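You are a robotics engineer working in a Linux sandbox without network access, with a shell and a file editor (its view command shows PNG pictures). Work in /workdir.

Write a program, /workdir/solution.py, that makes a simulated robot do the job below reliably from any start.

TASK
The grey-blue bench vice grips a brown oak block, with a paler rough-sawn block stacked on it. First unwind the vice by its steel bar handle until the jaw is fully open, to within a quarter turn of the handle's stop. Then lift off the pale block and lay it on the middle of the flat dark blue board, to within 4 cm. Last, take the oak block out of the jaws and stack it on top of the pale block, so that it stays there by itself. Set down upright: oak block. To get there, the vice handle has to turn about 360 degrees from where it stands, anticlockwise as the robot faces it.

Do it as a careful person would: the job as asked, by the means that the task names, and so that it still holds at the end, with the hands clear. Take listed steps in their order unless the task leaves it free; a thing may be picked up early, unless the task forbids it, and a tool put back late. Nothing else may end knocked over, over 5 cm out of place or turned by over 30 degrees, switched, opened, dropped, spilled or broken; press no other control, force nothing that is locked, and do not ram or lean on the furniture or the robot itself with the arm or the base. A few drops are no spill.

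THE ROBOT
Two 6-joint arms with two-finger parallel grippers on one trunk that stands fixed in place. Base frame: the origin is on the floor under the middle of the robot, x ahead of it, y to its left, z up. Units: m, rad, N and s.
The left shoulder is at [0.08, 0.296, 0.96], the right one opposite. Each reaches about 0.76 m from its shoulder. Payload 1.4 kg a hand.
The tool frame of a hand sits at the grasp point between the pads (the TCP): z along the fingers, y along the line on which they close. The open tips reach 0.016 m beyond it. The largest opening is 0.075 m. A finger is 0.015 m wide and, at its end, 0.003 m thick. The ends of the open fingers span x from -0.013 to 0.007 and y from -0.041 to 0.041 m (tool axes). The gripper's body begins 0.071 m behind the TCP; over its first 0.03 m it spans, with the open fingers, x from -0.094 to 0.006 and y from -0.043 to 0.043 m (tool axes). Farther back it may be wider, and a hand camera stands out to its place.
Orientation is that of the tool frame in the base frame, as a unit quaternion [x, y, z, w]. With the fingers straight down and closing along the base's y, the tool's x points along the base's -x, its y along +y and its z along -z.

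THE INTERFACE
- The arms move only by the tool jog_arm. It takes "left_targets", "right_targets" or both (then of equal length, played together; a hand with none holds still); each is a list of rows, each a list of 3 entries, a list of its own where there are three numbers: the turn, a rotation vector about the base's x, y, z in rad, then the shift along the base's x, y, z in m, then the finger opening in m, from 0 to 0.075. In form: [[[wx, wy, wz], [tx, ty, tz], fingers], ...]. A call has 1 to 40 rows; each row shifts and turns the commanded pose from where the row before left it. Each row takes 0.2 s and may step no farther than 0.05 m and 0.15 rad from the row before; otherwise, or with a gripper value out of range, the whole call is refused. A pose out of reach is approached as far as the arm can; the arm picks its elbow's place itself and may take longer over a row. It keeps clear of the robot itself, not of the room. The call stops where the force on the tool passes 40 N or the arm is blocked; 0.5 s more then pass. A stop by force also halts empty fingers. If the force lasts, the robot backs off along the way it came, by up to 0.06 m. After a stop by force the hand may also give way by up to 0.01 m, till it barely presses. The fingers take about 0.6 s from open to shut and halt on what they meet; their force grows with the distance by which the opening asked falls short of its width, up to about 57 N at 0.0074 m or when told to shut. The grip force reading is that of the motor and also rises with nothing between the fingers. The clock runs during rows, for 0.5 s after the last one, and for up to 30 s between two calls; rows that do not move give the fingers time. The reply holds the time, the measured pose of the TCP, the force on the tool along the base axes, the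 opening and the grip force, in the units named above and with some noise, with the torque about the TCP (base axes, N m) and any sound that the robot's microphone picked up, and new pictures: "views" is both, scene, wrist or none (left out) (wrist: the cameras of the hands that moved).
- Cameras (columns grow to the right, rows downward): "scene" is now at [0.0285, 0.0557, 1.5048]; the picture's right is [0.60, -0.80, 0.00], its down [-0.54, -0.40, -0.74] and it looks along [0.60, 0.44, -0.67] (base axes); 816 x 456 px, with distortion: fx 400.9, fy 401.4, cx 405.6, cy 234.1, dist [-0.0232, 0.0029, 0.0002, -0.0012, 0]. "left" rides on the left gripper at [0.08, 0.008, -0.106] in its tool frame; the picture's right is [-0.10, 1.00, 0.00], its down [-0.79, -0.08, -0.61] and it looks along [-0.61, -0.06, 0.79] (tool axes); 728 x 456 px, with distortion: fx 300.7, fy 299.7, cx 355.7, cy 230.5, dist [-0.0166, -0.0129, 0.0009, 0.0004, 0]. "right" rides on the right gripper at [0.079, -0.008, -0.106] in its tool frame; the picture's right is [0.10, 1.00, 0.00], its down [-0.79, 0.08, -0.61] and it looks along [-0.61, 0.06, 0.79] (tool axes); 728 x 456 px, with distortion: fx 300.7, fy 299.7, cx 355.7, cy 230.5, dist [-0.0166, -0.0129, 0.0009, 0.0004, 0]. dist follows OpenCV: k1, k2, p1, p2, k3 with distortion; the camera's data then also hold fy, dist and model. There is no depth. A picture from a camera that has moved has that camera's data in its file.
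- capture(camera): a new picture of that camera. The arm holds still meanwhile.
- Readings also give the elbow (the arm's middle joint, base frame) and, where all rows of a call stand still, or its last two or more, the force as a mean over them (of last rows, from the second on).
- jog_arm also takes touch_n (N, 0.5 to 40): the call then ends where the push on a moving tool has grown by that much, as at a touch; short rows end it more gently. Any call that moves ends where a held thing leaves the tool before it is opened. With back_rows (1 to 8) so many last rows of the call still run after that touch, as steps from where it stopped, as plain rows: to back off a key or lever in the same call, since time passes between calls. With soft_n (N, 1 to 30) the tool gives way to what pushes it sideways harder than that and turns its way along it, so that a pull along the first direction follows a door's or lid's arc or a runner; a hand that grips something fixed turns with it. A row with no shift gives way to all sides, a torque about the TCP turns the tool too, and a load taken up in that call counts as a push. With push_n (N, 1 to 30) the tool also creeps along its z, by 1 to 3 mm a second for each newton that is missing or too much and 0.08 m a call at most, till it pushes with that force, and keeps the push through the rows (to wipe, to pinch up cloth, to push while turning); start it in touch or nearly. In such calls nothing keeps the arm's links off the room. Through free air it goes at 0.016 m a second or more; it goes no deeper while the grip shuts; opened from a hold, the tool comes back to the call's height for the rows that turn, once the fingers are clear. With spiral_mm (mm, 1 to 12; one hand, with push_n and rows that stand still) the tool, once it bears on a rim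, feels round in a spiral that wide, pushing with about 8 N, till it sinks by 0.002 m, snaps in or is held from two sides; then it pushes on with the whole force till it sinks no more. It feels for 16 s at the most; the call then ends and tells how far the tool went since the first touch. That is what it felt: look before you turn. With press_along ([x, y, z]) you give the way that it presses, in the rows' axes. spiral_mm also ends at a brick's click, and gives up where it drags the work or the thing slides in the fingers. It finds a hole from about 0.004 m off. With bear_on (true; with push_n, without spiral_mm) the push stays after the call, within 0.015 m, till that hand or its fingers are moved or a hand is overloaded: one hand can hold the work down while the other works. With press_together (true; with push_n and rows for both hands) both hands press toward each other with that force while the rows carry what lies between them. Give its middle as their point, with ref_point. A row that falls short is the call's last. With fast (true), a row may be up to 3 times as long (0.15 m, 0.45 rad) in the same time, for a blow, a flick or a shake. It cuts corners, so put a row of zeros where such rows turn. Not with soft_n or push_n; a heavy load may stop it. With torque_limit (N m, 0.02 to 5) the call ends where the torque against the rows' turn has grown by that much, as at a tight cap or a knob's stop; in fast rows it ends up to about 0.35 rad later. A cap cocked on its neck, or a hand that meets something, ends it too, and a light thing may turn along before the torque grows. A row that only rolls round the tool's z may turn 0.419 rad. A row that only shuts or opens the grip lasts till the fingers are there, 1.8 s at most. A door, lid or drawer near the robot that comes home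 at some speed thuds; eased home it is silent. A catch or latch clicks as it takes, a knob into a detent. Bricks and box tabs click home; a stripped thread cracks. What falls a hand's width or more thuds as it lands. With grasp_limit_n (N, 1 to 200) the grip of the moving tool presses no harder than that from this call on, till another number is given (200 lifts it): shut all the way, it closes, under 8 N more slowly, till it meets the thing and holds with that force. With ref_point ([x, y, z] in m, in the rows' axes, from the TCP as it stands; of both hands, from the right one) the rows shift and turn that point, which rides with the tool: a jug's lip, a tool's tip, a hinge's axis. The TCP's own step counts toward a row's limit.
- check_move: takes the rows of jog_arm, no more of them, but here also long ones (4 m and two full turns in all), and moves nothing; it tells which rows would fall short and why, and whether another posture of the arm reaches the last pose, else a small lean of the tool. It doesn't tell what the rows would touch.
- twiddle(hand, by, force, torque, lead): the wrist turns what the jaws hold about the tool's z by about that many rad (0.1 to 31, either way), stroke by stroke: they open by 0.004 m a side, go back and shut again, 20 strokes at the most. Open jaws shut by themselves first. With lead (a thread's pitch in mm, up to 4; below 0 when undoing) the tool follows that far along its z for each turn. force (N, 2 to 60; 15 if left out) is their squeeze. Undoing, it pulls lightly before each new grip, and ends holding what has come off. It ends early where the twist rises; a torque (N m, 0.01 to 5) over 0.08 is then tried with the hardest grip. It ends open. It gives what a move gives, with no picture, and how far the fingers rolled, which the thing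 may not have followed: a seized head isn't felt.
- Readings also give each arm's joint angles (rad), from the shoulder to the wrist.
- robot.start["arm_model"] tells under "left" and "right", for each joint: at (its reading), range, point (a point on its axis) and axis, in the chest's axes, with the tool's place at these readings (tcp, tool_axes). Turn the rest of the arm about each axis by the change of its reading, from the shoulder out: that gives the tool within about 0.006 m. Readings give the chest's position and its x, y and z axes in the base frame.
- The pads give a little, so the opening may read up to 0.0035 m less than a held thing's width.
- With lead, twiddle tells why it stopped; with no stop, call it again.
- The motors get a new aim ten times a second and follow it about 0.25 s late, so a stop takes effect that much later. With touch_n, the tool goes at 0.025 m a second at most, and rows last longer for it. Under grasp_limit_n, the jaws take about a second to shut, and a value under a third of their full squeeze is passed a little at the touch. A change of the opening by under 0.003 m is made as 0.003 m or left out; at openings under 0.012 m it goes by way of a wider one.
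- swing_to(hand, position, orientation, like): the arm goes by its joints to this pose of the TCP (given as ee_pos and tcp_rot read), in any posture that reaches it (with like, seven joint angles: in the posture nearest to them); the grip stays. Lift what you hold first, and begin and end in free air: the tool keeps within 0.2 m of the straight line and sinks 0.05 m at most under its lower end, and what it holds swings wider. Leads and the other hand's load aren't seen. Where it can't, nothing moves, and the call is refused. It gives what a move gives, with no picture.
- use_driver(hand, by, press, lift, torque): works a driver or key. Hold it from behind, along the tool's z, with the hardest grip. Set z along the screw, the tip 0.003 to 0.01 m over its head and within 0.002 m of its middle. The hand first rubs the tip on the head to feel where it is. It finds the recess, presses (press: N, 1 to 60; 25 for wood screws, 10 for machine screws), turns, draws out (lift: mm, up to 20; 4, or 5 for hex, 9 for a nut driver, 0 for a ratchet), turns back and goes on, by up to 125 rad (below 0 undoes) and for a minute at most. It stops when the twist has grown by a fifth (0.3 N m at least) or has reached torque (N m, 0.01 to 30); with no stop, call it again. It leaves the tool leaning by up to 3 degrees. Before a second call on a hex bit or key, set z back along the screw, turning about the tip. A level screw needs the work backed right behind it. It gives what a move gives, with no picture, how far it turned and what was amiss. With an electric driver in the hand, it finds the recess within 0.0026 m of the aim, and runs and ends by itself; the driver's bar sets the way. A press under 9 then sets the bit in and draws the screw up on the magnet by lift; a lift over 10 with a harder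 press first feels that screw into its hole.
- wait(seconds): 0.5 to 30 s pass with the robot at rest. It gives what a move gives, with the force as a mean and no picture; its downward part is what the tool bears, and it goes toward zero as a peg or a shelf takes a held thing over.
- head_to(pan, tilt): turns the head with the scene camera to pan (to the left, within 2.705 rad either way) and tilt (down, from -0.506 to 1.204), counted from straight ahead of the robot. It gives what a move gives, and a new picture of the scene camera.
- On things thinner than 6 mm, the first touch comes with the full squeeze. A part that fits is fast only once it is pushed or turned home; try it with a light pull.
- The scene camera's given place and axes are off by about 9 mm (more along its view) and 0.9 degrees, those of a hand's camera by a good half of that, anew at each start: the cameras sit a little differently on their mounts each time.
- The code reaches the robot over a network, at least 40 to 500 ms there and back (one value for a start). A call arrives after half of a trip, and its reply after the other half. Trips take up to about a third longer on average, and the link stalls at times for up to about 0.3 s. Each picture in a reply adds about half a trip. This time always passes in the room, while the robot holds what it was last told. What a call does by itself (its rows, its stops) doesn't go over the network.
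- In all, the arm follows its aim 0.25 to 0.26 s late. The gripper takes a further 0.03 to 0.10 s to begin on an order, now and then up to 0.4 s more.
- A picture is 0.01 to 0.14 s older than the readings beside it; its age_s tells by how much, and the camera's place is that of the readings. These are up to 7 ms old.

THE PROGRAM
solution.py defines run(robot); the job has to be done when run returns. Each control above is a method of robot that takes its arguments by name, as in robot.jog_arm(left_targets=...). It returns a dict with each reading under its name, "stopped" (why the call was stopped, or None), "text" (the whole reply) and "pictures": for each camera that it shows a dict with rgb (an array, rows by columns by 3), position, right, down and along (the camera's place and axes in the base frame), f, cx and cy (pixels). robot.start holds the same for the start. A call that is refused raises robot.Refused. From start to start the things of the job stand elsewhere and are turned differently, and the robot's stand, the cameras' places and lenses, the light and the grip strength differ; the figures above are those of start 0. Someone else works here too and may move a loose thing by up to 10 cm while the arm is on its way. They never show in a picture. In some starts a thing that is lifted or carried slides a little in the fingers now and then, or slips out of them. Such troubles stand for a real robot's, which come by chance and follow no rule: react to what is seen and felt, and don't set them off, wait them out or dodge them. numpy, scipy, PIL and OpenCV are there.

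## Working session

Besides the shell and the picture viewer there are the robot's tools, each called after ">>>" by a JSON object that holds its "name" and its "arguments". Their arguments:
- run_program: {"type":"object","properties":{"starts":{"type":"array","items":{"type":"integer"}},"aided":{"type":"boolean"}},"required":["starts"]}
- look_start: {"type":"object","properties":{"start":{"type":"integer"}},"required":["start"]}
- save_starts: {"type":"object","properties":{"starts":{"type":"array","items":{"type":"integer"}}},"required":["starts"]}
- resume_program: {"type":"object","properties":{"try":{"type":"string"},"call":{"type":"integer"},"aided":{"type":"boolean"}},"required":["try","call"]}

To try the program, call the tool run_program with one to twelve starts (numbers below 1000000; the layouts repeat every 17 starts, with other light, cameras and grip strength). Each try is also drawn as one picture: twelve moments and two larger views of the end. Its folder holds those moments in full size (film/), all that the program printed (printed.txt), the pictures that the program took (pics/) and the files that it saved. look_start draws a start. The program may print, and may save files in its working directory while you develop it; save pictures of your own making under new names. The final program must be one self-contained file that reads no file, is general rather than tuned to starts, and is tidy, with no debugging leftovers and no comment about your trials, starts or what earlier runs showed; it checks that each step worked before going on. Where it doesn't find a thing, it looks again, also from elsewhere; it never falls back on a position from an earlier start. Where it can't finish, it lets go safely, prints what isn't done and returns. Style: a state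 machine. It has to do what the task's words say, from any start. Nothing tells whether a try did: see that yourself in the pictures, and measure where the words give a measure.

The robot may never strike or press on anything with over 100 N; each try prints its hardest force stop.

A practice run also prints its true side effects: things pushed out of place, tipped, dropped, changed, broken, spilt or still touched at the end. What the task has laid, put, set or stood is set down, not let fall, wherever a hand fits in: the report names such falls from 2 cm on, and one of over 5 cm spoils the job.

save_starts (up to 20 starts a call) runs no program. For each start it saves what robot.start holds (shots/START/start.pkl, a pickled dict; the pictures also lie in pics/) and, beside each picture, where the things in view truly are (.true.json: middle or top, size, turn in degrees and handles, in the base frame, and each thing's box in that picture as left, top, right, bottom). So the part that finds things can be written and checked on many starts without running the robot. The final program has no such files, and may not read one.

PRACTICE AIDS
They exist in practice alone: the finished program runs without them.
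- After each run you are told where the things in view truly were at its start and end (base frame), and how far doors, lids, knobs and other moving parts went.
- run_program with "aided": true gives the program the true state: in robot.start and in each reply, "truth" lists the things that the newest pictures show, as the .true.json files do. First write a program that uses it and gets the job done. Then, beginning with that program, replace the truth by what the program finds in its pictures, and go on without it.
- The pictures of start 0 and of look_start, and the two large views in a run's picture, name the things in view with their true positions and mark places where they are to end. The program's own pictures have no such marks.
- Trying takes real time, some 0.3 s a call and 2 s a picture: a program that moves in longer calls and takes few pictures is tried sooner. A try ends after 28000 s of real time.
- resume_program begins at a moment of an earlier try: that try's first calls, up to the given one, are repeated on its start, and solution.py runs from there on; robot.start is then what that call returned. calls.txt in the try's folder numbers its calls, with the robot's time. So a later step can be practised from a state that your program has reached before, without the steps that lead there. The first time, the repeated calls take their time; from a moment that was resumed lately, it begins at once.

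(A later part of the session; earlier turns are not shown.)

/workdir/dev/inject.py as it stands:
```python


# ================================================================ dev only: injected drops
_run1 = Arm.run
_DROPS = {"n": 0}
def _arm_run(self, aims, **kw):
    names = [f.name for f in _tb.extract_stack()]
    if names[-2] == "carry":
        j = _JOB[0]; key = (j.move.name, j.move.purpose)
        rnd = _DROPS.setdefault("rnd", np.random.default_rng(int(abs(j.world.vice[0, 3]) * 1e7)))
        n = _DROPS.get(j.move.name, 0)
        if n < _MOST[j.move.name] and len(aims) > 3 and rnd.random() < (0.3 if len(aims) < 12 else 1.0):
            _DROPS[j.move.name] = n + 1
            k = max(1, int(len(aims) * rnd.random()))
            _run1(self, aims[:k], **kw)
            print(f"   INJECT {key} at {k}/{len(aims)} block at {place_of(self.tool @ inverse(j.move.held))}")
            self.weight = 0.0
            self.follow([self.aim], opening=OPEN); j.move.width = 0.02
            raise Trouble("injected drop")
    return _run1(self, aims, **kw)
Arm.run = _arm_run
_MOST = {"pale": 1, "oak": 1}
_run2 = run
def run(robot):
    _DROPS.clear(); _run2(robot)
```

>>> {"name": "run_program", "arguments": {"starts": [57,74,48,49,50,51,52,53,54,55,56,58], "aided": true}}

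```text
start 57: the program ran to its end; ended at 250 s after 109 calls; force stops 0; side effects: none; picture: runs/011_start57/film.png
truly, at the start (base frame, m): vice handle middle [0.473, -0.02, 0.955], turned to 360.2 degrees (shut 0.0, open 2000.0); rough sawn block middle [0.62, -0.02, 1.052], turned 90.0 degrees; door blank offcut middle [0.835, 0.219, 0.909], turned 54.0 degrees; oak block middle [0.622, -0.02, 0.995], turned 90.0 degrees; vice jaw middle [0.553, -0.02, 0.975], slid to 0.009 (shut 0.0, open 0.05); shelf with loose edging middle [0.7, -0.52, 0.972], turned -90.0 degrees; hinge cup mark middle [0.803, 0.243, 0.918], slid to 0.0 (shut 0.0, open 0.012)
truly, at the end (base frame, m): vice handle middle [0.464, -0.02, 0.955], turned to 1.0 degrees (shut 0.0, open 2000.0); rough sawn block middle [0.813, 0.224, 0.941], turned 86.0 degrees; door blank offcut middle [0.835, 0.219, 0.909], turned 54.0 degrees; oak block middle [0.823, 0.224, 0.999], turned 176.0 degrees
truly, parts that move: vice handle turns from 0 (shut) to 2000 (open) degrees: 360.2 at the start, -0 to 360.2 on the way, 1 at the end; vice jaw slides from 0 (shut) to 50 (open) mm: 9 at the start, 0 to 9 on the way, 0 at the end; hinge cup mark slides from 0 (shut) to 12 (open) mm: 0 at the start, 0 to 0 on the way, 0 at the end; disc sander stop button slides from 0 (shut) to 3 (open) mm: -0 at the start, -0 to -0 on the way, -0 at the end; disc sander start button slides from 0 (shut) to 3 (open) mm: -0 at the start, -0 to -0 on the way, -0 at the end; sanding disc turns from 0 (shut) to 360 (open) degrees: 0 at the start, 0 to 0 on the way, 0 at the end; extractor blast gate slides from 0 (shut) to 85 (open) mm: 0 at the start, 0 to 0 on the way, 0 at the end
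                                                                                                                                                                                                                                                                                                                                                                                                                                                                                                                                                                                                                                                                                                                                                                                                                                                                                                                                                                                                                                                                                                                                                                                                                                                                                                                                                                                                                                                                                                                                                                                                                                                                                                                                                                                                                                                                                                                                                                                                                                                                                                                                                                                                                                                                                                                                     STATES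 SUR UNW UNW UNW ASS PIC CAR PLA ASS PIC CAR PLA REC CAR REC ASS | troubles: ['the left arm stopped: stopped in row 2 (left hand): the arm ', 'the left arm stopped: stopped in row 2 (left hand): the arm '] 2 | undone: ('stack the oak block on it',)

start 74: the program ran to its end; ended at 234 s after 93 calls; force stops 0; side effects: none; picture: runs/011_start74/film.png
truly, at the start (base frame, m): vice handle middle [0.473, -0.02, 0.955], turned to 360.2 degrees (shut 0.0, open 2000.0); rough sawn block middle [0.62, -0.02, 1.052], turned 90.0 degrees; door blank offcut middle [0.835, 0.219, 0.909], turned 54.0 degrees; oak block middle [0.622, -0.02, 0.995], turned 90.0 degrees; vice jaw middle [0.553, -0.02, 0.975], slid to 0.009 (shut 0.0, open 0.05); shelf with loose edging middle [0.7, -0.52, 0.972], turned -90.0 degrees; hinge cup mark middle [0.803, 0.243, 0.918], slid to 0.0 (shut 0.0, open 0.012)
truly, at the end (base frame, m): vice handle middle [0.464, -0.02, 0.955], turned to 1.3 degrees (shut 0.0, open 2000.0); rough sawn block middle [0.817, 0.225, 0.941], turned 85.0 degrees; door blank offcut middle [0.835, 0.219, 0.909], turned 54.0 degrees; oak block middle [0.825, 0.226, 0.999], turned 175.0 degrees
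truly, parts that move: vice handle turns from 0 (shut) to 2000 (open) degrees: 360.2 at the start, -0 to 360.2 on the way, 1.3 at the end; vice jaw slides from 0 (shut) to 50 (open) mm: 9 at the start, 0 to 9 on the way, 0 at the end; hinge cup mark slides from 0 (shut) to 12 (open) mm: 0 at the start, 0 to 0 on the way, 0 at the end; disc sander stop button slides from 0 (shut) to 3 (open) mm: -0 at the start, -0 to -0 on the way, -0 at the end; disc sander start button slides from 0 (shut) to 3 (open) mm: -0 at the start, -0 to -0 on the way, -0 at the end; sanding disc turns from 0 (shut) to 360 (open) degrees: 0 at the start, 0 to 0 on the way, 0 at the end; extractor blast gate slides from 0 (shut) to 85 (open) mm: 0 at the start, 0 to 0 on the way, 0 at the end
                                                                                                                                                                                                                                                                                                                                                                                                                                                                                                                                                                                                                                                                                                                                                                                                                                                                                                                                                                                                                                                                                                                                                                                                                                                                                                                                                                                                                                                                                                                                                                                                                                                                                     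                                                                                                                                                                                                                                                                                                                                                                                                                                                                                                                                                                                                                                                STATES SUR UNW UNW UNW ASS PIC CAR PLA ASS PIC CAR PLA REC CAR REC ASS | troubles: ['the left arm stopped: stopped in row 4 (left hand): the arm ', 'the left arm stopped: stopped in row 4 (left hand): the arm '] 2 | undone: ('stack the oak block on it',)

start 48: the program ran to its end; ended at 322 s after 113 calls; force stops 0; side effects: none; picture: runs/011_start48/film.png
truly, at the start (base frame, m): vice handle middle [0.49, 0.108, 0.955], turned to 360.2 degrees (shut 0.0, open 2000.0); rough sawn block middle [0.594, 0.212, 1.052], turned 135.0 degrees; door blank offcut middle [0.641, 0.559, 0.909], turned 179.0 degrees; oak block middle [0.595, 0.213, 0.995], turned 135.0 degrees; vice jaw middle [0.546, 0.165, 0.975], slid to 0.009 (shut 0.0, open 0.05); hinge cup mark middle [0.64, 0.519, 0.918], slid to 0.0 (shut 0.0, open 0.012); disc sander stop button middle [0.426, 0.689, 0.955], slid to -0.0 (shut 0.0, open 0.003)
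truly, at the end (base frame, m): vice handle middle [0.484, 0.102, 0.955], turned to 2.1 degrees (shut 0.0, open 2000.0); rough sawn block middle [0.643, 0.564, 0.941], turned 102.0 degrees; door blank offcut middle [0.641, 0.559, 0.909], turned 179.0 degrees; oak block middle [0.638, 0.562, 0.999], turned -168.0 degrees; sanding disc middle [0.296, 0.862, 1.07], turned to 0.0 degrees (shut 0.0, open 360.0); disc sander start button middle [0.4, 0.714, 0.955], slid to -0.0 (shut 0.0, open 0.003); disc sander stop button middle [0.426, 0.689, 0.955], slid to -0.0 (shut 0.0, open 0.003); extractor blast gate middle [0.489, 0.867, 1.2], slid to 0.0 (shut 0.0, open 0.085)
truly, parts that move: vice handle turns from 0 (shut) to 2000 (open) degrees: 360.2 at the start, -0 to 360.2 on the way, 2.1 at the end; vice jaw slides from 0 (shut) to 50 (open) mm: 9 at the start, -0 to 9 on the way, 0.1 at the end; hinge cup mark slides from 0 (shut) to 12 (open) mm: 0 at the start, 0 to 0 on the way, 0 at the end; disc sander stop button slides from 0 (shut) to 3 (open) mm: -0 at the start, -0 to -0 on the way, -0 at the end; sanding disc turns from 0 (shut) to 360 (open) degrees: 0 at the start, 0 to 0 on the way, 0 at the end; extractor blast gate slides from 0 (shut) to 85 (open) mm: 0 at the start, 0 to 0 on the way, 0 at the end; disc sander start button slides from 0 (shut) to 3 (open) mm: -0 at the start, -0 to -0 on the way, -0 at the end
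                                                                                                                                                                                                                                                                                                                                                                                                                                                                                                                                                                                                                                                                                                                                                                                                                                                                                                                                                                                                                                                                                                                                                                                                                                                                                                                                                                                                                                                                                                                                                                                                                                                                                                                                                                                                                                                                                                                                                                                                                                                                                                                                                                                                                                                                                                                                                                                                                                                               STATES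 SUR UNW UNW UNW ASS PIC CAR PLA ASS PIC CAR PLA ASS PIC CAR PLA ASS | troubles: [] 0 | undone: ('stack the oak block on it',)

start 49: the program ran to its end; ended at 278 s after 109 calls; force stops 0; side effects: none; picture: runs/011_start49/film.png
truly, at the start (base frame, m): vice handle middle [0.631, -0.104, 0.955], turned to 360.2 degrees (shut 0.0, open 2000.0); rough sawn block middle [0.736, 0.0, 1.052], turned 135.0 degrees; door blank offcut middle [0.749, 0.319, 0.909], turned 115.0 degrees; oak block middle [0.736, 0.001, 0.995], turned 135.0 degrees; disc sander start button middle [0.542, 0.502, 0.955], slid to -0.0 (shut 0.0, open 0.003); disc sander stop button middle [0.567, 0.477, 0.955], slid to -0.0 (shut 0.0, open 0.003); vice jaw middle [0.688, -0.048, 0.975], slid to 0.009 (shut 0.0, open 0.05); hinge cup mark middle [0.712, 0.302, 0.918], slid to 0.0 (shut 0.0, open 0.012)
truly, at the end (base frame, m): vice handle middle [0.625, -0.11, 0.955], turned to 0.8 degrees (shut 0.0, open 2000.0); rough sawn block middle [0.753, 0.319, 0.941], turned 95.0 degrees; door blank offcut middle [0.749, 0.319, 0.909], turned 115.0 degrees; oak block middle [0.745, 0.321, 0.999], turned -176.0 degrees; sanding disc middle [0.438, 0.65, 1.07], turned to 0.0 degrees (shut 0.0, open 360.0); extractor blast gate middle [0.63, 0.655, 1.2], slid to 0.0 (shut 0.0, open 0.085); disc sander start button middle [0.542, 0.502, 0.955], slid to -0.0 (shut 0.0, open 0.003)
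truly, parts that move: vice handle turns from 0 (shut) to 2000 (open) degrees: 360.2 at the start, -0 to 360.2 on the way, 0.8 at the end; disc sander start button slides from 0 (shut) to 3 (open) mm: -0 at the start, -0 to -0 on the way, -0 at the end; disc sander stop button slides from 0 (shut) to 3 (open) mm: -0 at the start, -0 to -0 on the way, -0 at the end; vice jaw slides from 0 (shut) to 50 (open) mm: 9 at the start, -0 to 9 on the way, 0 at the end; hinge cup mark slides from 0 (shut) to 12 (open) mm: 0 at the start, 0 to 0 on the way, 0 at the end; sanding disc turns from 0 (shut) to 360 (open) degrees: 0 at the start, 0 to 0 on the way, 0 at the end; extractor blast gate slides from 0 (shut) to 85 (open) mm: 0 at the start, 0 to 0 on the way, 0 at the end
                                                                                                                                                                                                                                                                                                                                                                                                                                                                                                                                                                                                                                                                                                                                                                                                                                                                                                                                                                                                                                                                                                                                                                                                                                                                                                                                                                                                                                                                                                                                                                                                                                                                                    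                                                                                                                                                                                                                                                                                                                                                                                                                                                                                                                                                                                                                                 STATES SUR UNW UNW UNW ASS PIC CAR PLA ASS PIC CAR PLA ASS PIC CAR PLA REC CAR REC ASS | troubles: ['the left arm stopped: stopped in row 2 (left hand): the arm ', 'the left arm stopped: stopped in row 2 (left hand): the arm '] 2 | undone: ('stack the oak block on it',)

start 50: the program ran to its end; ended at 283 s after 108 calls; force stops 0; side effects: none; picture: runs/011_start50/film.png
truly, at the start (base frame, m): vice handle middle [0.49, 0.108, 0.955], turned to 360.2 degrees (shut 0.0, open 2000.0); rough sawn block middle [0.594, 0.212, 1.052], turned 135.0 degrees; door blank offcut middle [0.711, 0.482, 0.909], turned 100.0 degrees; oak block middle [0.595, 0.213, 0.995], turned 135.0 degrees; vice jaw middle [0.546, 0.165, 0.975], slid to 0.009 (shut 0.0, open 0.05); hinge cup mark middle [0.672, 0.476, 0.918], slid to 0.0 (shut 0.0, open 0.012); disc sander stop button middle [0.426, 0.689, 0.955], slid to -0.0 (shut 0.0, open 0.003); disc sander start button middle [0.4, 0.714, 0.955], slid to -0.0 (shut 0.0, open 0.003)
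truly, at the end (base frame, m): vice handle middle [0.484, 0.102, 0.955], turned to 1.1 degrees (shut 0.0, open 2000.0); rough sawn block middle [0.714, 0.486, 0.941], turned 96.0 degrees; door blank offcut middle [0.711, 0.482, 0.909], turned 100.0 degrees; oak block middle [0.721, 0.493, 0.999], turned -174.0 degrees; sanding disc middle [0.296, 0.862, 1.07], turned to 0.0 degrees (shut 0.0, open 360.0); disc sander start button middle [0.4, 0.714, 0.955], slid to -0.0 (shut 0.0, open 0.003); disc sander stop button middle [0.426, 0.689, 0.955], slid to -0.0 (shut 0.0, open 0.003); extractor blast gate middle [0.489, 0.867, 1.2], slid to 0.0 (shut 0.0, open 0.085)
truly, parts that move: vice handle turns from 0 (shut) to 2000 (open) degrees: 360.2 at the start, -0 to 360.2 on the way, 1.1 at the end; vice jaw slides from 0 (shut) to 50 (open) mm: 9 at the start, -0 to 9 on the way, 0 at the end; hinge cup mark slides from 0 (shut) to 12 (open) mm: 0 at the start, 0 to 0 on the way, 0 at the end; disc sander stop button slides from 0 (shut) to 3 (open) mm: -0 at the start, -0 to -0 on the way, -0 at the end; disc sander start button slides from 0 (shut) to 3 (open) mm: -0 at the start, -0 to -0 on the way, -0 at the end; sanding disc turns from 0 (shut) to 360 (open) degrees: 0 at the start, 0 to 0 on the way, 0 at the end; extractor blast gate slides from 0 (shut) to 85 (open) mm: 0 at the start, 0 to 0 on the way, 0 at the end; cover caps drawer slides from 0 (shut) to 130 (open) mm: -0 at the start, -0 to -0 on the way, -0 at the end
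                                                                                                                                                                                                                                                                                                                                                                                                                                                                                                                                                                                                                                                                                                                                                                                                                                                                                                                                                                                                                                                                                                                                                                                                                                                                                                                                                                                                                                                                                                                                                                                                                                                                                                                                                                                                                                                                                                                                                                                                                                                                                                                                                                                                                                                                                                                                                                                                                                                               STATES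 SUR UNW UNW UNW ASS PIC CAR PLA ASS PIC CAR PLA ASS PIC CAR PLA ASS | troubles: [] 0 | undone: ('stack the oak block on it',)

start 51: the program ran to its end; ended at 307 s after 127 calls; force stops 0; side effects: none; picture: runs/011_start51/film.png
truly, at the start (base frame, m): vice handle middle [0.455, 0.073, 0.955], turned to 360.2 degrees (shut 0.0, open 2000.0); rough sawn block middle [0.559, 0.177, 1.052], turned 135.0 degrees; door blank offcut middle [0.625, 0.434, 0.909], turned 172.0 degrees; oak block middle [0.56, 0.178, 0.995], turned 135.0 degrees; vice jaw middle [0.511, 0.129, 0.975], slid to 0.009 (shut 0.0, open 0.05); hinge cup mark middle [0.619, 0.395, 0.918], slid to 0.0 (shut 0.0, open 0.012)
truly, at the end (base frame, m): vice handle middle [0.448, 0.066, 0.955], turned to 1.1 degrees (shut 0.0, open 2000.0); rough sawn block middle [0.625, 0.436, 0.941], turned 91.0 degrees; door blank offcut middle [0.625, 0.434, 0.909], turned 172.0 degrees; oak block middle [0.621, 0.435, 0.999], turned -178.0 degrees; sanding disc middle [0.261, 0.827, 1.07], turned to 0.0 degrees (shut 0.0, open 360.0); disc sander start button middle [0.365, 0.679, 0.955], slid to -0.0 (shut 0.0, open 0.003); extractor blast gate middle [0.453, 0.832, 1.2], slid to 0.0 (shut 0.0, open 0.085); disc sander stop button middle [0.39, 0.653, 0.955], slid to -0.0 (shut 0.0, open 0.003)
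truly, parts that move: vice handle turns from 0 (shut) to 2000 (open) degrees: 360.2 at the start, -0 to 360.2 on the way, 1.1 at the end; vice jaw slides from 0 (shut) to 50 (open) mm: 9 at the start, -0 to 9 on the way, 0 at the end; hinge cup mark slides from 0 (shut) to 12 (open) mm: 0 at the start, 0 to 0 on the way, 0 at the end; sanding disc turns from 0 (shut) to 360 (open) degrees: 0 at the start, 0 to 0 on the way, 0 at the end; extractor blast gate slides from 0 (shut) to 85 (open) mm: 0 at the start, 0 to 0 on the way, 0 at the end; disc sander start button slides from 0 (shut) to 3 (open) mm: -0 at the start, -0 to -0 on the way, -0 at the end; disc sander stop button slides from 0 (shut) to 3 (open) mm: -0 at the start, -0 to -0 on the way, -0 at the end; chip extractor start button slides from 0 (shut) to 3 (open) mm: -0 at the start, -0 to -0 on the way, -0 at the end
                                                                                                                                                                                                                                                                                                                                                                                                                                                                                                                                                                                                                                                                                                                                                                                                                                                                                                                                                                                                                                                                                                                                                                                                                                                                                                                                                                                                                                                                                                                                                              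                                                                                                                                                                                                                                                                                                                                                                                                                                                                                                                                                                                                                                                                                                                                                                                                                                                                                                 STATES SUR UNW UNW UNW ASS PIC CAR PLA ASS PIC CAR PLA ASS PIC CAR PLA ASS | troubles: [] 0 | undone: ('stack the oak block on it',)

start 52: the program ran to its end; ended at 271 s after 102 calls; force stops 0; side effects: none; picture: runs/011_start52/film.png
truly, at the start (base frame, m): vice handle middle [0.49, 0.037, 0.955], turned to 360.2 degrees (shut 0.0, open 2000.0); rough sawn block middle [0.594, 0.142, 1.052], turned 135.0 degrees; door blank offcut middle [0.649, 0.505, 0.909], turned -145.0 degrees; oak block middle [0.595, 0.142, 0.995], turned 135.0 degrees; vice jaw middle [0.546, 0.094, 0.975], slid to 0.009 (shut 0.0, open 0.05); hinge cup mark middle [0.672, 0.472, 0.918], slid to 0.0 (shut 0.0, open 0.012)
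truly, at the end (base frame, m): vice handle middle [0.484, 0.031, 0.955], turned to 1.2 degrees (shut 0.0, open 2000.0); rough sawn block middle [0.658, 0.503, 0.941], turned 112.0 degrees; door blank offcut middle [0.649, 0.505, 0.909], turned -145.0 degrees; oak block middle [0.659, 0.506, 0.999], turned -158.0 degrees; sanding disc middle [0.296, 0.791, 1.07], turned to 0.0 degrees (shut 0.0, open 360.0); extractor blast gate middle [0.489, 0.796, 1.2], slid to 0.0 (shut 0.0, open 0.085); disc sander start button middle [0.4, 0.643, 0.955], slid to -0.0 (shut 0.0, open 0.003); disc sander stop button middle [0.426, 0.618, 0.955], slid to -0.0 (shut 0.0, open 0.003)
truly, parts that move: vice handle turns from 0 (shut) to 2000 (open) degrees: 360.2 at the start, -0 to 360.2 on the way, 1.2 at the end; vice jaw slides from 0 (shut) to 50 (open) mm: 9 at the start, -0 to 9 on the way, 0 at the end; hinge cup mark slides from 0 (shut) to 12 (open) mm: 0 at the start, 0 to 0 on the way, 0 at the end; sanding disc turns from 0 (shut) to 360 (open) degrees: 0 at the start, 0 to 0 on the way, 0 at the end; extractor blast gate slides from 0 (shut) to 85 (open) mm: 0 at the start, 0 to 0 on the way, 0 at the end; disc sander start button slides from 0 (shut) to 3 (open) mm: -0 at the start, -0 to -0 on the way, -0 at the end; disc sander stop button slides from 0 (shut) to 3 (open) mm: -0 at the start, -0 to -0 on the way, -0 at the end; cover caps drawer slides from 0 (shut) to 130 (open) mm: -0 at the start, -0 to -0 on the way, -0 at the end
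                                                                                                                                                                                                                                                                                                                                                                                                                                                                                                                                                                                                                                                                                                                                                                                                                                                                                                                                                                                                                                                                                                                                                                                                                                                                                                                                                                                                                                                                                                                                                                                                                                                                                                                                                                                                                                                                                                                                                                                                                                                                                                                                                                                                                                                                                                                                                                                                                                                               STATES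 SUR UNW UNW UNW ASS PIC CAR PLA ASS PIC CAR PLA ASS PIC CAR PLA ASS | troubles: [] 0 | undone: ('stack the oak block on it',)

start 53: the program ran to its end; ended at 301 s after 104 calls; force stops 0; side effects: none; picture: runs/011_start53/film.png
truly, at the start (base frame, m): vice handle middle [0.49, 0.037, 0.955], turned to 360.2 degrees (shut 0.0, open 2000.0); rough sawn block middle [0.594, 0.142, 1.052], turned 135.0 degrees; door blank offcut middle [0.626, 0.433, 0.909], turned 96.0 degrees; oak block middle [0.595, 0.142, 0.995], turned 135.0 degrees; vice jaw middle [0.546, 0.094, 0.975], slid to 0.009 (shut 0.0, open 0.05); hinge cup mark middle [0.587, 0.429, 0.918], slid to 0.0 (shut 0.0, open 0.012)
truly, at the end (base frame, m): vice handle middle [0.484, 0.031, 0.955], turned to 0.8 degrees (shut 0.0, open 2000.0); rough sawn block middle [0.63, 0.434, 0.941], turned 90.0 degrees; door blank offcut middle [0.626, 0.433, 0.909], turned 96.0 degrees; oak block middle [0.636, 0.436, 0.999], turned -180.0 degrees; sanding disc middle [0.296, 0.791, 1.07], turned to 0.0 degrees (shut 0.0, open 360.0); extractor blast gate middle [0.489, 0.796, 1.2], slid to 0.0 (shut 0.0, open 0.085); disc sander start button middle [0.4, 0.643, 0.955], slid to -0.0 (shut 0.0, open 0.003); disc sander stop button middle [0.426, 0.618, 0.955], slid to -0.0 (shut 0.0, open 0.003)
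truly, parts that move: vice handle turns from 0 (shut) to 2000 (open) degrees: 360.2 at the start, -0 to 360.2 on the way, 0.8 at the end; vice jaw slides from 0 (shut) to 50 (open) mm: 9 at the start, -0 to 9 on the way, 0 at the end; hinge cup mark slides from 0 (shut) to 12 (open) mm: 0 at the start, 0 to 0 on the way, 0 at the end; sanding disc turns from 0 (shut) to 360 (open) degrees: 0 at the start, 0 to 0 on the way, 0 at the end; extractor blast gate slides from 0 (shut) to 85 (open) mm: 0 at the start, 0 to 0 on the way, 0 at the end; disc sander start button slides from 0 (shut) to 3 (open) mm: -0 at the start, -0 to -0 on the way, -0 at the end; disc sander stop button slides from 0 (shut) to 3 (open) mm: -0 at the start, -0 to -0 on the way, -0 at the end; cover caps drawer slides from 0 (shut) to 130 (open) mm: -0 at the start, -0 to -0 on the way, -0 at the end
                                                                                                                                                                                                                                                                                                                                                                                                                                                                                                                                                                                                                                                                                                                                                                                                                                                                                                                                                                                                                                                                                                                                                                                                                                                                                                                                                                                                                                                                                                                                                                      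                                                                                                                                                                                                                                                                                                                                                                                                                                                                                                                                                                                                                                                                                                                                                                                                                                                                                         STATES SUR UNW UNW UNW ASS PIC CAR PLA ASS PIC CAR PLA ASS PIC CAR PLA ASS | troubles: [] 0 | undone: ('stack the oak block on it',)

start 54: the program ran to its end; ended at 261 s after 108 calls; force stops 0; side effects: none; picture: runs/011_start54/film.png
truly, at the start (base frame, m): vice handle middle [0.631, -0.033, 0.955], turned to 360.2 degrees (shut 0.0, open 2000.0); rough sawn block middle [0.736, 0.071, 1.052], turned 135.0 degrees; door blank offcut middle [0.669, 0.406, 0.909], turned -163.0 degrees; oak block middle [0.736, 0.072, 0.995], turned 135.0 degrees; disc sander stop button middle [0.567, 0.547, 0.955], slid to -0.0 (shut 0.0, open 0.003); disc sander start button middle [0.542, 0.573, 0.955], slid to -0.0 (shut 0.0, open 0.003); hinge cup mark middle [0.68, 0.368, 0.918], slid to 0.0 (shut 0.0, open 0.012); vice jaw middle [0.688, 0.023, 0.975], slid to 0.009 (shut 0.0, open 0.05)
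truly, at the end (base frame, m): vice handle middle [0.625, -0.04, 0.955], turned to 1.2 degrees (shut 0.0, open 2000.0); rough sawn block middle [0.671, 0.407, 0.941], turned 113.0 degrees; door blank offcut middle [0.669, 0.406, 0.909], turned -163.0 degrees; oak block middle [0.674, 0.402, 0.999], turned -160.0 degrees; sanding disc middle [0.438, 0.721, 1.07], turned to 0.0 degrees (shut 0.0, open 360.0)
truly, parts that move: vice handle turns from 0 (shut) to 2000 (open) degrees: 360.2 at the start, -0 to 360.2 on the way, 1.2 at the end; disc sander stop button slides from 0 (shut) to 3 (open) mm: -0 at the start, -0 to -0 on the way, -0 at the end; disc sander start button slides from 0 (shut) to 3 (open) mm: -0 at the start, -0 to -0 on the way, -0 at the end; hinge cup mark slides from 0 (shut) to 12 (open) mm: 0 at the start, 0 to 0 on the way, 0 at the end; vice jaw slides from 0 (shut) to 50 (open) mm: 9 at the start, 0 to 9 on the way, 0 at the end; sanding disc turns from 0 (shut) to 360 (open) degrees: 0 at the start, 0 to 0 on the way, 0 at the end; extractor blast gate slides from 0 (shut) to 85 (open) mm: 0 at the start, 0 to 0 on the way, 0 at the end
                                                                                                                                                                                                                                                                                                                                                                                                                                                                                                                                                                                                                                                                                                                                                                                                                                                                                                                                                                                                                                                                                                                                                                                                                                                       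                                                                                                                                                                                                                                                                                                                                                                                                                                                                                                                                                                                                                                                                                                                                                                                                                                                                                                                                                                                                                                                                                                                                                                                                        STATES SUR UNW UNW UNW ASS PIC CAR PLA ASS PIC CAR PLA ASS PIC CAR PLA ASS | troubles: [] 0 | undone: ('stack the oak block on it',)

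start 55: the program ran to its end; ended at 268 s after 107 calls; force stops 0; side effects: none; picture: runs/011_start55/film.png
truly, at the start (base frame, m): vice handle middle [0.631, -0.104, 0.955], turned to 360.2 degrees (shut 0.0, open 2000.0); rough sawn block middle [0.736, 0.0, 1.052], turned 135.0 degrees; door blank offcut middle [0.729, 0.268, 0.909], turned 6.0 degrees; oak block middle [0.736, 0.001, 0.995], turned 135.0 degrees; disc sander start button middle [0.542, 0.502, 0.955], slid to -0.0 (shut 0.0, open 0.003); disc sander stop button middle [0.567, 0.477, 0.955], slid to -0.0 (shut 0.0, open 0.003); vice jaw middle [0.688, -0.048, 0.975], slid to 0.009 (shut 0.0, open 0.05); hinge cup mark middle [0.725, 0.308, 0.918], slid to 0.0 (shut 0.0, open 0.012)
truly, at the end (base frame, m): vice handle middle [0.625, -0.11, 0.955], turned to 1.7 degrees (shut 0.0, open 2000.0); rough sawn block middle [0.731, 0.27, 0.941], turned 89.0 degrees; door blank offcut middle [0.729, 0.268, 0.909], turned 6.0 degrees; oak block middle [0.734, 0.274, 0.999], turned 179.0 degrees; sanding disc middle [0.438, 0.65, 1.07], turned to 0.0 degrees (shut 0.0, open 360.0); extractor blast gate middle [0.63, 0.655, 1.2], slid to 0.0 (shut 0.0, open 0.085)
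truly, parts that move: vice handle turns from 0 (shut) to 2000 (open) degrees: 360.2 at the start, -0 to 360.2 on the way, 1.7 at the end; disc sander start button slides from 0 (shut) to 3 (open) mm: -0 at the start, -0 to -0 on the way, -0 at the end; disc sander stop button slides from 0 (shut) to 3 (open) mm: -0 at the start, -0 to -0 on the way, -0 at the end; vice jaw slides from 0 (shut) to 50 (open) mm: 9 at the start, -0 to 9 on the way, 0 at the end; hinge cup mark slides from 0 (shut) to 12 (open) mm: 0 at the start, 0 to 0 on the way, 0 at the end; sanding disc turns from 0 (shut) to 360 (open) degrees: 0 at the start, 0 to 0 on the way, 0 at the end; extractor blast gate slides from 0 (shut) to 85 (open) mm: 0 at the start, 0 to 0 on the way, 0 at the end
                                                                                                                                                                                                                                                                                                                                                                                                                                                                                                                                                                                                                                                                                                                                                                                                                                                                                                                                                                                                                                                                                                                                                                                                                                                                                                                                                                                                                                                                                                                                                                                                                                                                                    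                                                                                                                                                                                                                                                                                                                                                                                                                                                                                                                                                                                                                                                                                                                                                                           STATES SUR UNW UNW UNW ASS PIC CAR PLA ASS PIC CAR PLA ASS PIC CAR PLA ASS | troubles: [] 0 | undone: ('stack the oak block on it',)

start 56: the program ran to its end; ended at 286 s after 104 calls; force stops 0; side effects: none; picture: runs/011_start56/film.png
truly, at the start (base frame, m): vice handle middle [0.49, 0.037, 0.955], turned to 360.2 degrees (shut 0.0, open 2000.0); rough sawn block middle [0.594, 0.142, 1.052], turned 135.0 degrees; door blank offcut middle [0.701, 0.49, 0.909], turned 149.0 degrees; oak block middle [0.595, 0.142, 0.995], turned 135.0 degrees; vice jaw middle [0.546, 0.094, 0.975], slid to 0.009 (shut 0.0, open 0.05); hinge cup mark middle [0.68, 0.456, 0.918], slid to 0.0 (shut 0.0, open 0.012)
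truly, at the end (base frame, m): vice handle middle [0.484, 0.031, 0.955], turned to 1.5 degrees (shut 0.0, open 2000.0); rough sawn block middle [0.707, 0.497, 0.941], turned 97.0 degrees; door blank offcut middle [0.701, 0.49, 0.909], turned 149.0 degrees; oak block middle [0.714, 0.497, 0.999], turned -173.0 degrees; sanding disc middle [0.296, 0.791, 1.07], turned to 0.0 degrees (shut 0.0, open 360.0); extractor blast gate middle [0.489, 0.796, 1.2], slid to 0.0 (shut 0.0, open 0.085); disc sander start button middle [0.4, 0.643, 0.955], slid to -0.0 (shut 0.0, open 0.003); disc sander stop button middle [0.426, 0.618, 0.955], slid to -0.0 (shut 0.0, open 0.003)
truly, parts that move: vice handle turns from 0 (shut) to 2000 (open) degrees: 360.2 at the start, -0 to 360.2 on the way, 1.5 at the end; vice jaw slides from 0 (shut) to 50 (open) mm: 9 at the start, -0 to 9 on the way, 0 at the end; hinge cup mark slides from 0 (shut) to 12 (open) mm: 0 at the start, 0 to 0 on the way, 0 at the end; sanding disc turns from 0 (shut) to 360 (open) degrees: 0 at the start, 0 to 0 on the way, 0 at the end; extractor blast gate slides from 0 (shut) to 85 (open) mm: 0 at the start, 0 to 0 on the way, 0 at the end; disc sander start button slides from 0 (shut) to 3 (open) mm: -0 at the start, -0 to -0 on the way, -0 at the end; disc sander stop button slides from 0 (shut) to 3 (open) mm: -0 at the start, -0 to -0 on the way, -0 at the end; cover caps drawer slides from 0 (shut) to 130 (open) mm: -0 at the start, -0 to -0 on the way, -0 at the end
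                                                                                                                                                                                                                                                                                                                                                                                                                                                                                                                                                                                                                                                                                                                                                                                                                                                                                                                                                                                                                                                                                                                                                                                                                                                                                                                                                                                                                                                                                                                                                                                                                                                                                                                                                                                                                                                                                                                                                                                                                                                                                                                                                                                                                                                                                                                                                                                                                                                               STATES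 SUR UNW UNW UNW ASS PIC CAR PLA ASS PIC CAR PLA ASS PIC CAR PLA ASS | troubles: [] 0 | undone: ('stack the oak block on it',)

start 58: the program ran to its end; ended at 219 s after 86 calls; force stops 0; side effects: none; picture: runs/011_start58/film.png
truly, at the start (base frame, m): vice handle middle [0.419, 0.179, 0.955], turned to 360.2 degrees (shut 0.0, open 2000.0); rough sawn block middle [0.523, 0.283, 1.052], turned 135.0 degrees; door blank offcut middle [0.595, 0.653, 0.909], turned 32.0 degrees; oak block middle [0.524, 0.284, 0.995], turned 135.0 degrees; disc sander stop button middle [0.355, 0.759, 0.955], slid to -0.0 (shut 0.0, open 0.003); vice jaw middle [0.476, 0.235, 0.975], slid to 0.009 (shut 0.0, open 0.05); disc sander start button middle [0.33, 0.785, 0.955], slid to -0.0 (shut 0.0, open 0.003); hinge cup mark middle [0.574, 0.687, 0.918], slid to 0.0 (shut 0.0, open 0.012)
truly, at the end (base frame, m): vice handle middle [0.413, 0.173, 0.955], turned to 1.7 degrees (shut 0.0, open 2000.0); rough sawn block middle [0.603, 0.66, 0.941], turned 121.0 degrees; door blank offcut middle [0.595, 0.653, 0.909], turned 32.0 degrees; oak block middle [0.605, 0.661, 0.999], turned -148.0 degrees; disc sander stop button middle [0.355, 0.759, 0.955], slid to -0.0 (shut 0.0, open 0.003); disc sander start button middle [0.33, 0.785, 0.955], slid to -0.0 (shut 0.0, open 0.003); sanding disc middle [0.226, 0.933, 1.07], turned to 0.0 degrees (shut 0.0, open 360.0); extractor blast gate middle [0.418, 0.938, 1.2], slid to 0.0 (shut 0.0, open 0.085)
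truly, parts that move: vice handle turns from 0 (shut) to 2000 (open) degrees: 360.2 at the start, -0 to 360.2 on the way, 1.7 at the end; disc sander stop button slides from 0 (shut) to 3 (open) mm: -0 at the start, -0 to -0 on the way, -0 at the end; vice jaw slides from 0 (shut) to 50 (open) mm: 9 at the start, 0 to 9 on the way, 0 at the end; disc sander start button slides from 0 (shut) to 3 (open) mm: -0 at the start, -0 to -0 on the way, -0 at the end; hinge cup mark slides from 0 (shut) to 12 (open) mm: 0 at the start, 0 to 0 on the way, 0 at the end; sanding disc turns from 0 (shut) to 360 (open) degrees: 0 at the start, 0 to 0 on the way, 0 at the end; extractor blast gate slides from 0 (shut) to 85 (open) mm: 0 at the start, 0 to 0 on the way, 0 at the end; chip extractor start button slides from 0 (shut) to 3 (open) mm: -0 at the start, -0 to -0 on the way, -0 at the end
                                                                                                                                                                                                                                                                                                                                                                                                                                                                                                                                                                                                                                                                                                                                                                                                                                                                                                                                                                                                                                                                                                                                                                                                                                                                                                                                                                                                                                                                                                                                                               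                                                                                                                                                                                                                                                                                                                                                                                                                                                                                                                                                                                                                                                                                                                                                                                                                                                                                                                STATES SUR UNW UNW UNW ASS PIC CAR PLA ASS PIC CAR PLA ASS | troubles: [] 0 | undone: ('stack the oak block on it',)
```

```bash
cd /workdir; ls; ls runs 2>/dev/null | head -50; wc -l src/*.py; cat dev/build.sh
```

```text
dev
pics
runs
shots
solution.py
src
start0
002_start0
003_start0
004_start0
005_start0
006_start0
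007_start1
007_start14
007_start15
007_start3
007_start6
007_start7
008_start15
008_start2
008_start6
008_start7
009_start21
009_start22
009_start23
009_start25
009_start26
009_start27
009_start28
009_start29
009_start30
009_start33
010_start34
010_start35
010_start38
010_start40
010_start41
010_start43
010_start46
010_start47
011_start48
011_start49
011_start50
011_start51
011_start52
011_start53
011_start54
011_start55
011_start56
011_start57
011_start58
011_start74
  161 src/1_geom.py
  134 src/2_shapes.py
  311 src/3_vision.py
  183 src/4_world.py
  167 src/5_arm.py
  298 src/6_plan.py
  364 src/7_job.py
 1618 total
#!/bin/bash
# build.sh [final]
cd /workdir/src; cat $(ls [0-9]_*.py) > /workdir/dev/sol.py
if [ "$1" = final ]; then cp /workdir/dev/sol.py /workdir/solution.py; elif [ "$1" = dev ]; then cat /workdir/dev/sol.py /workdir/dev/harness.py > /workdir/solution.py; elif [ "$1" = drop ]; then cat /workdir/dev/sol.py /workdir/dev/harness.py /workdir/dev/inject.py > /workdir/solution.py; fi
```

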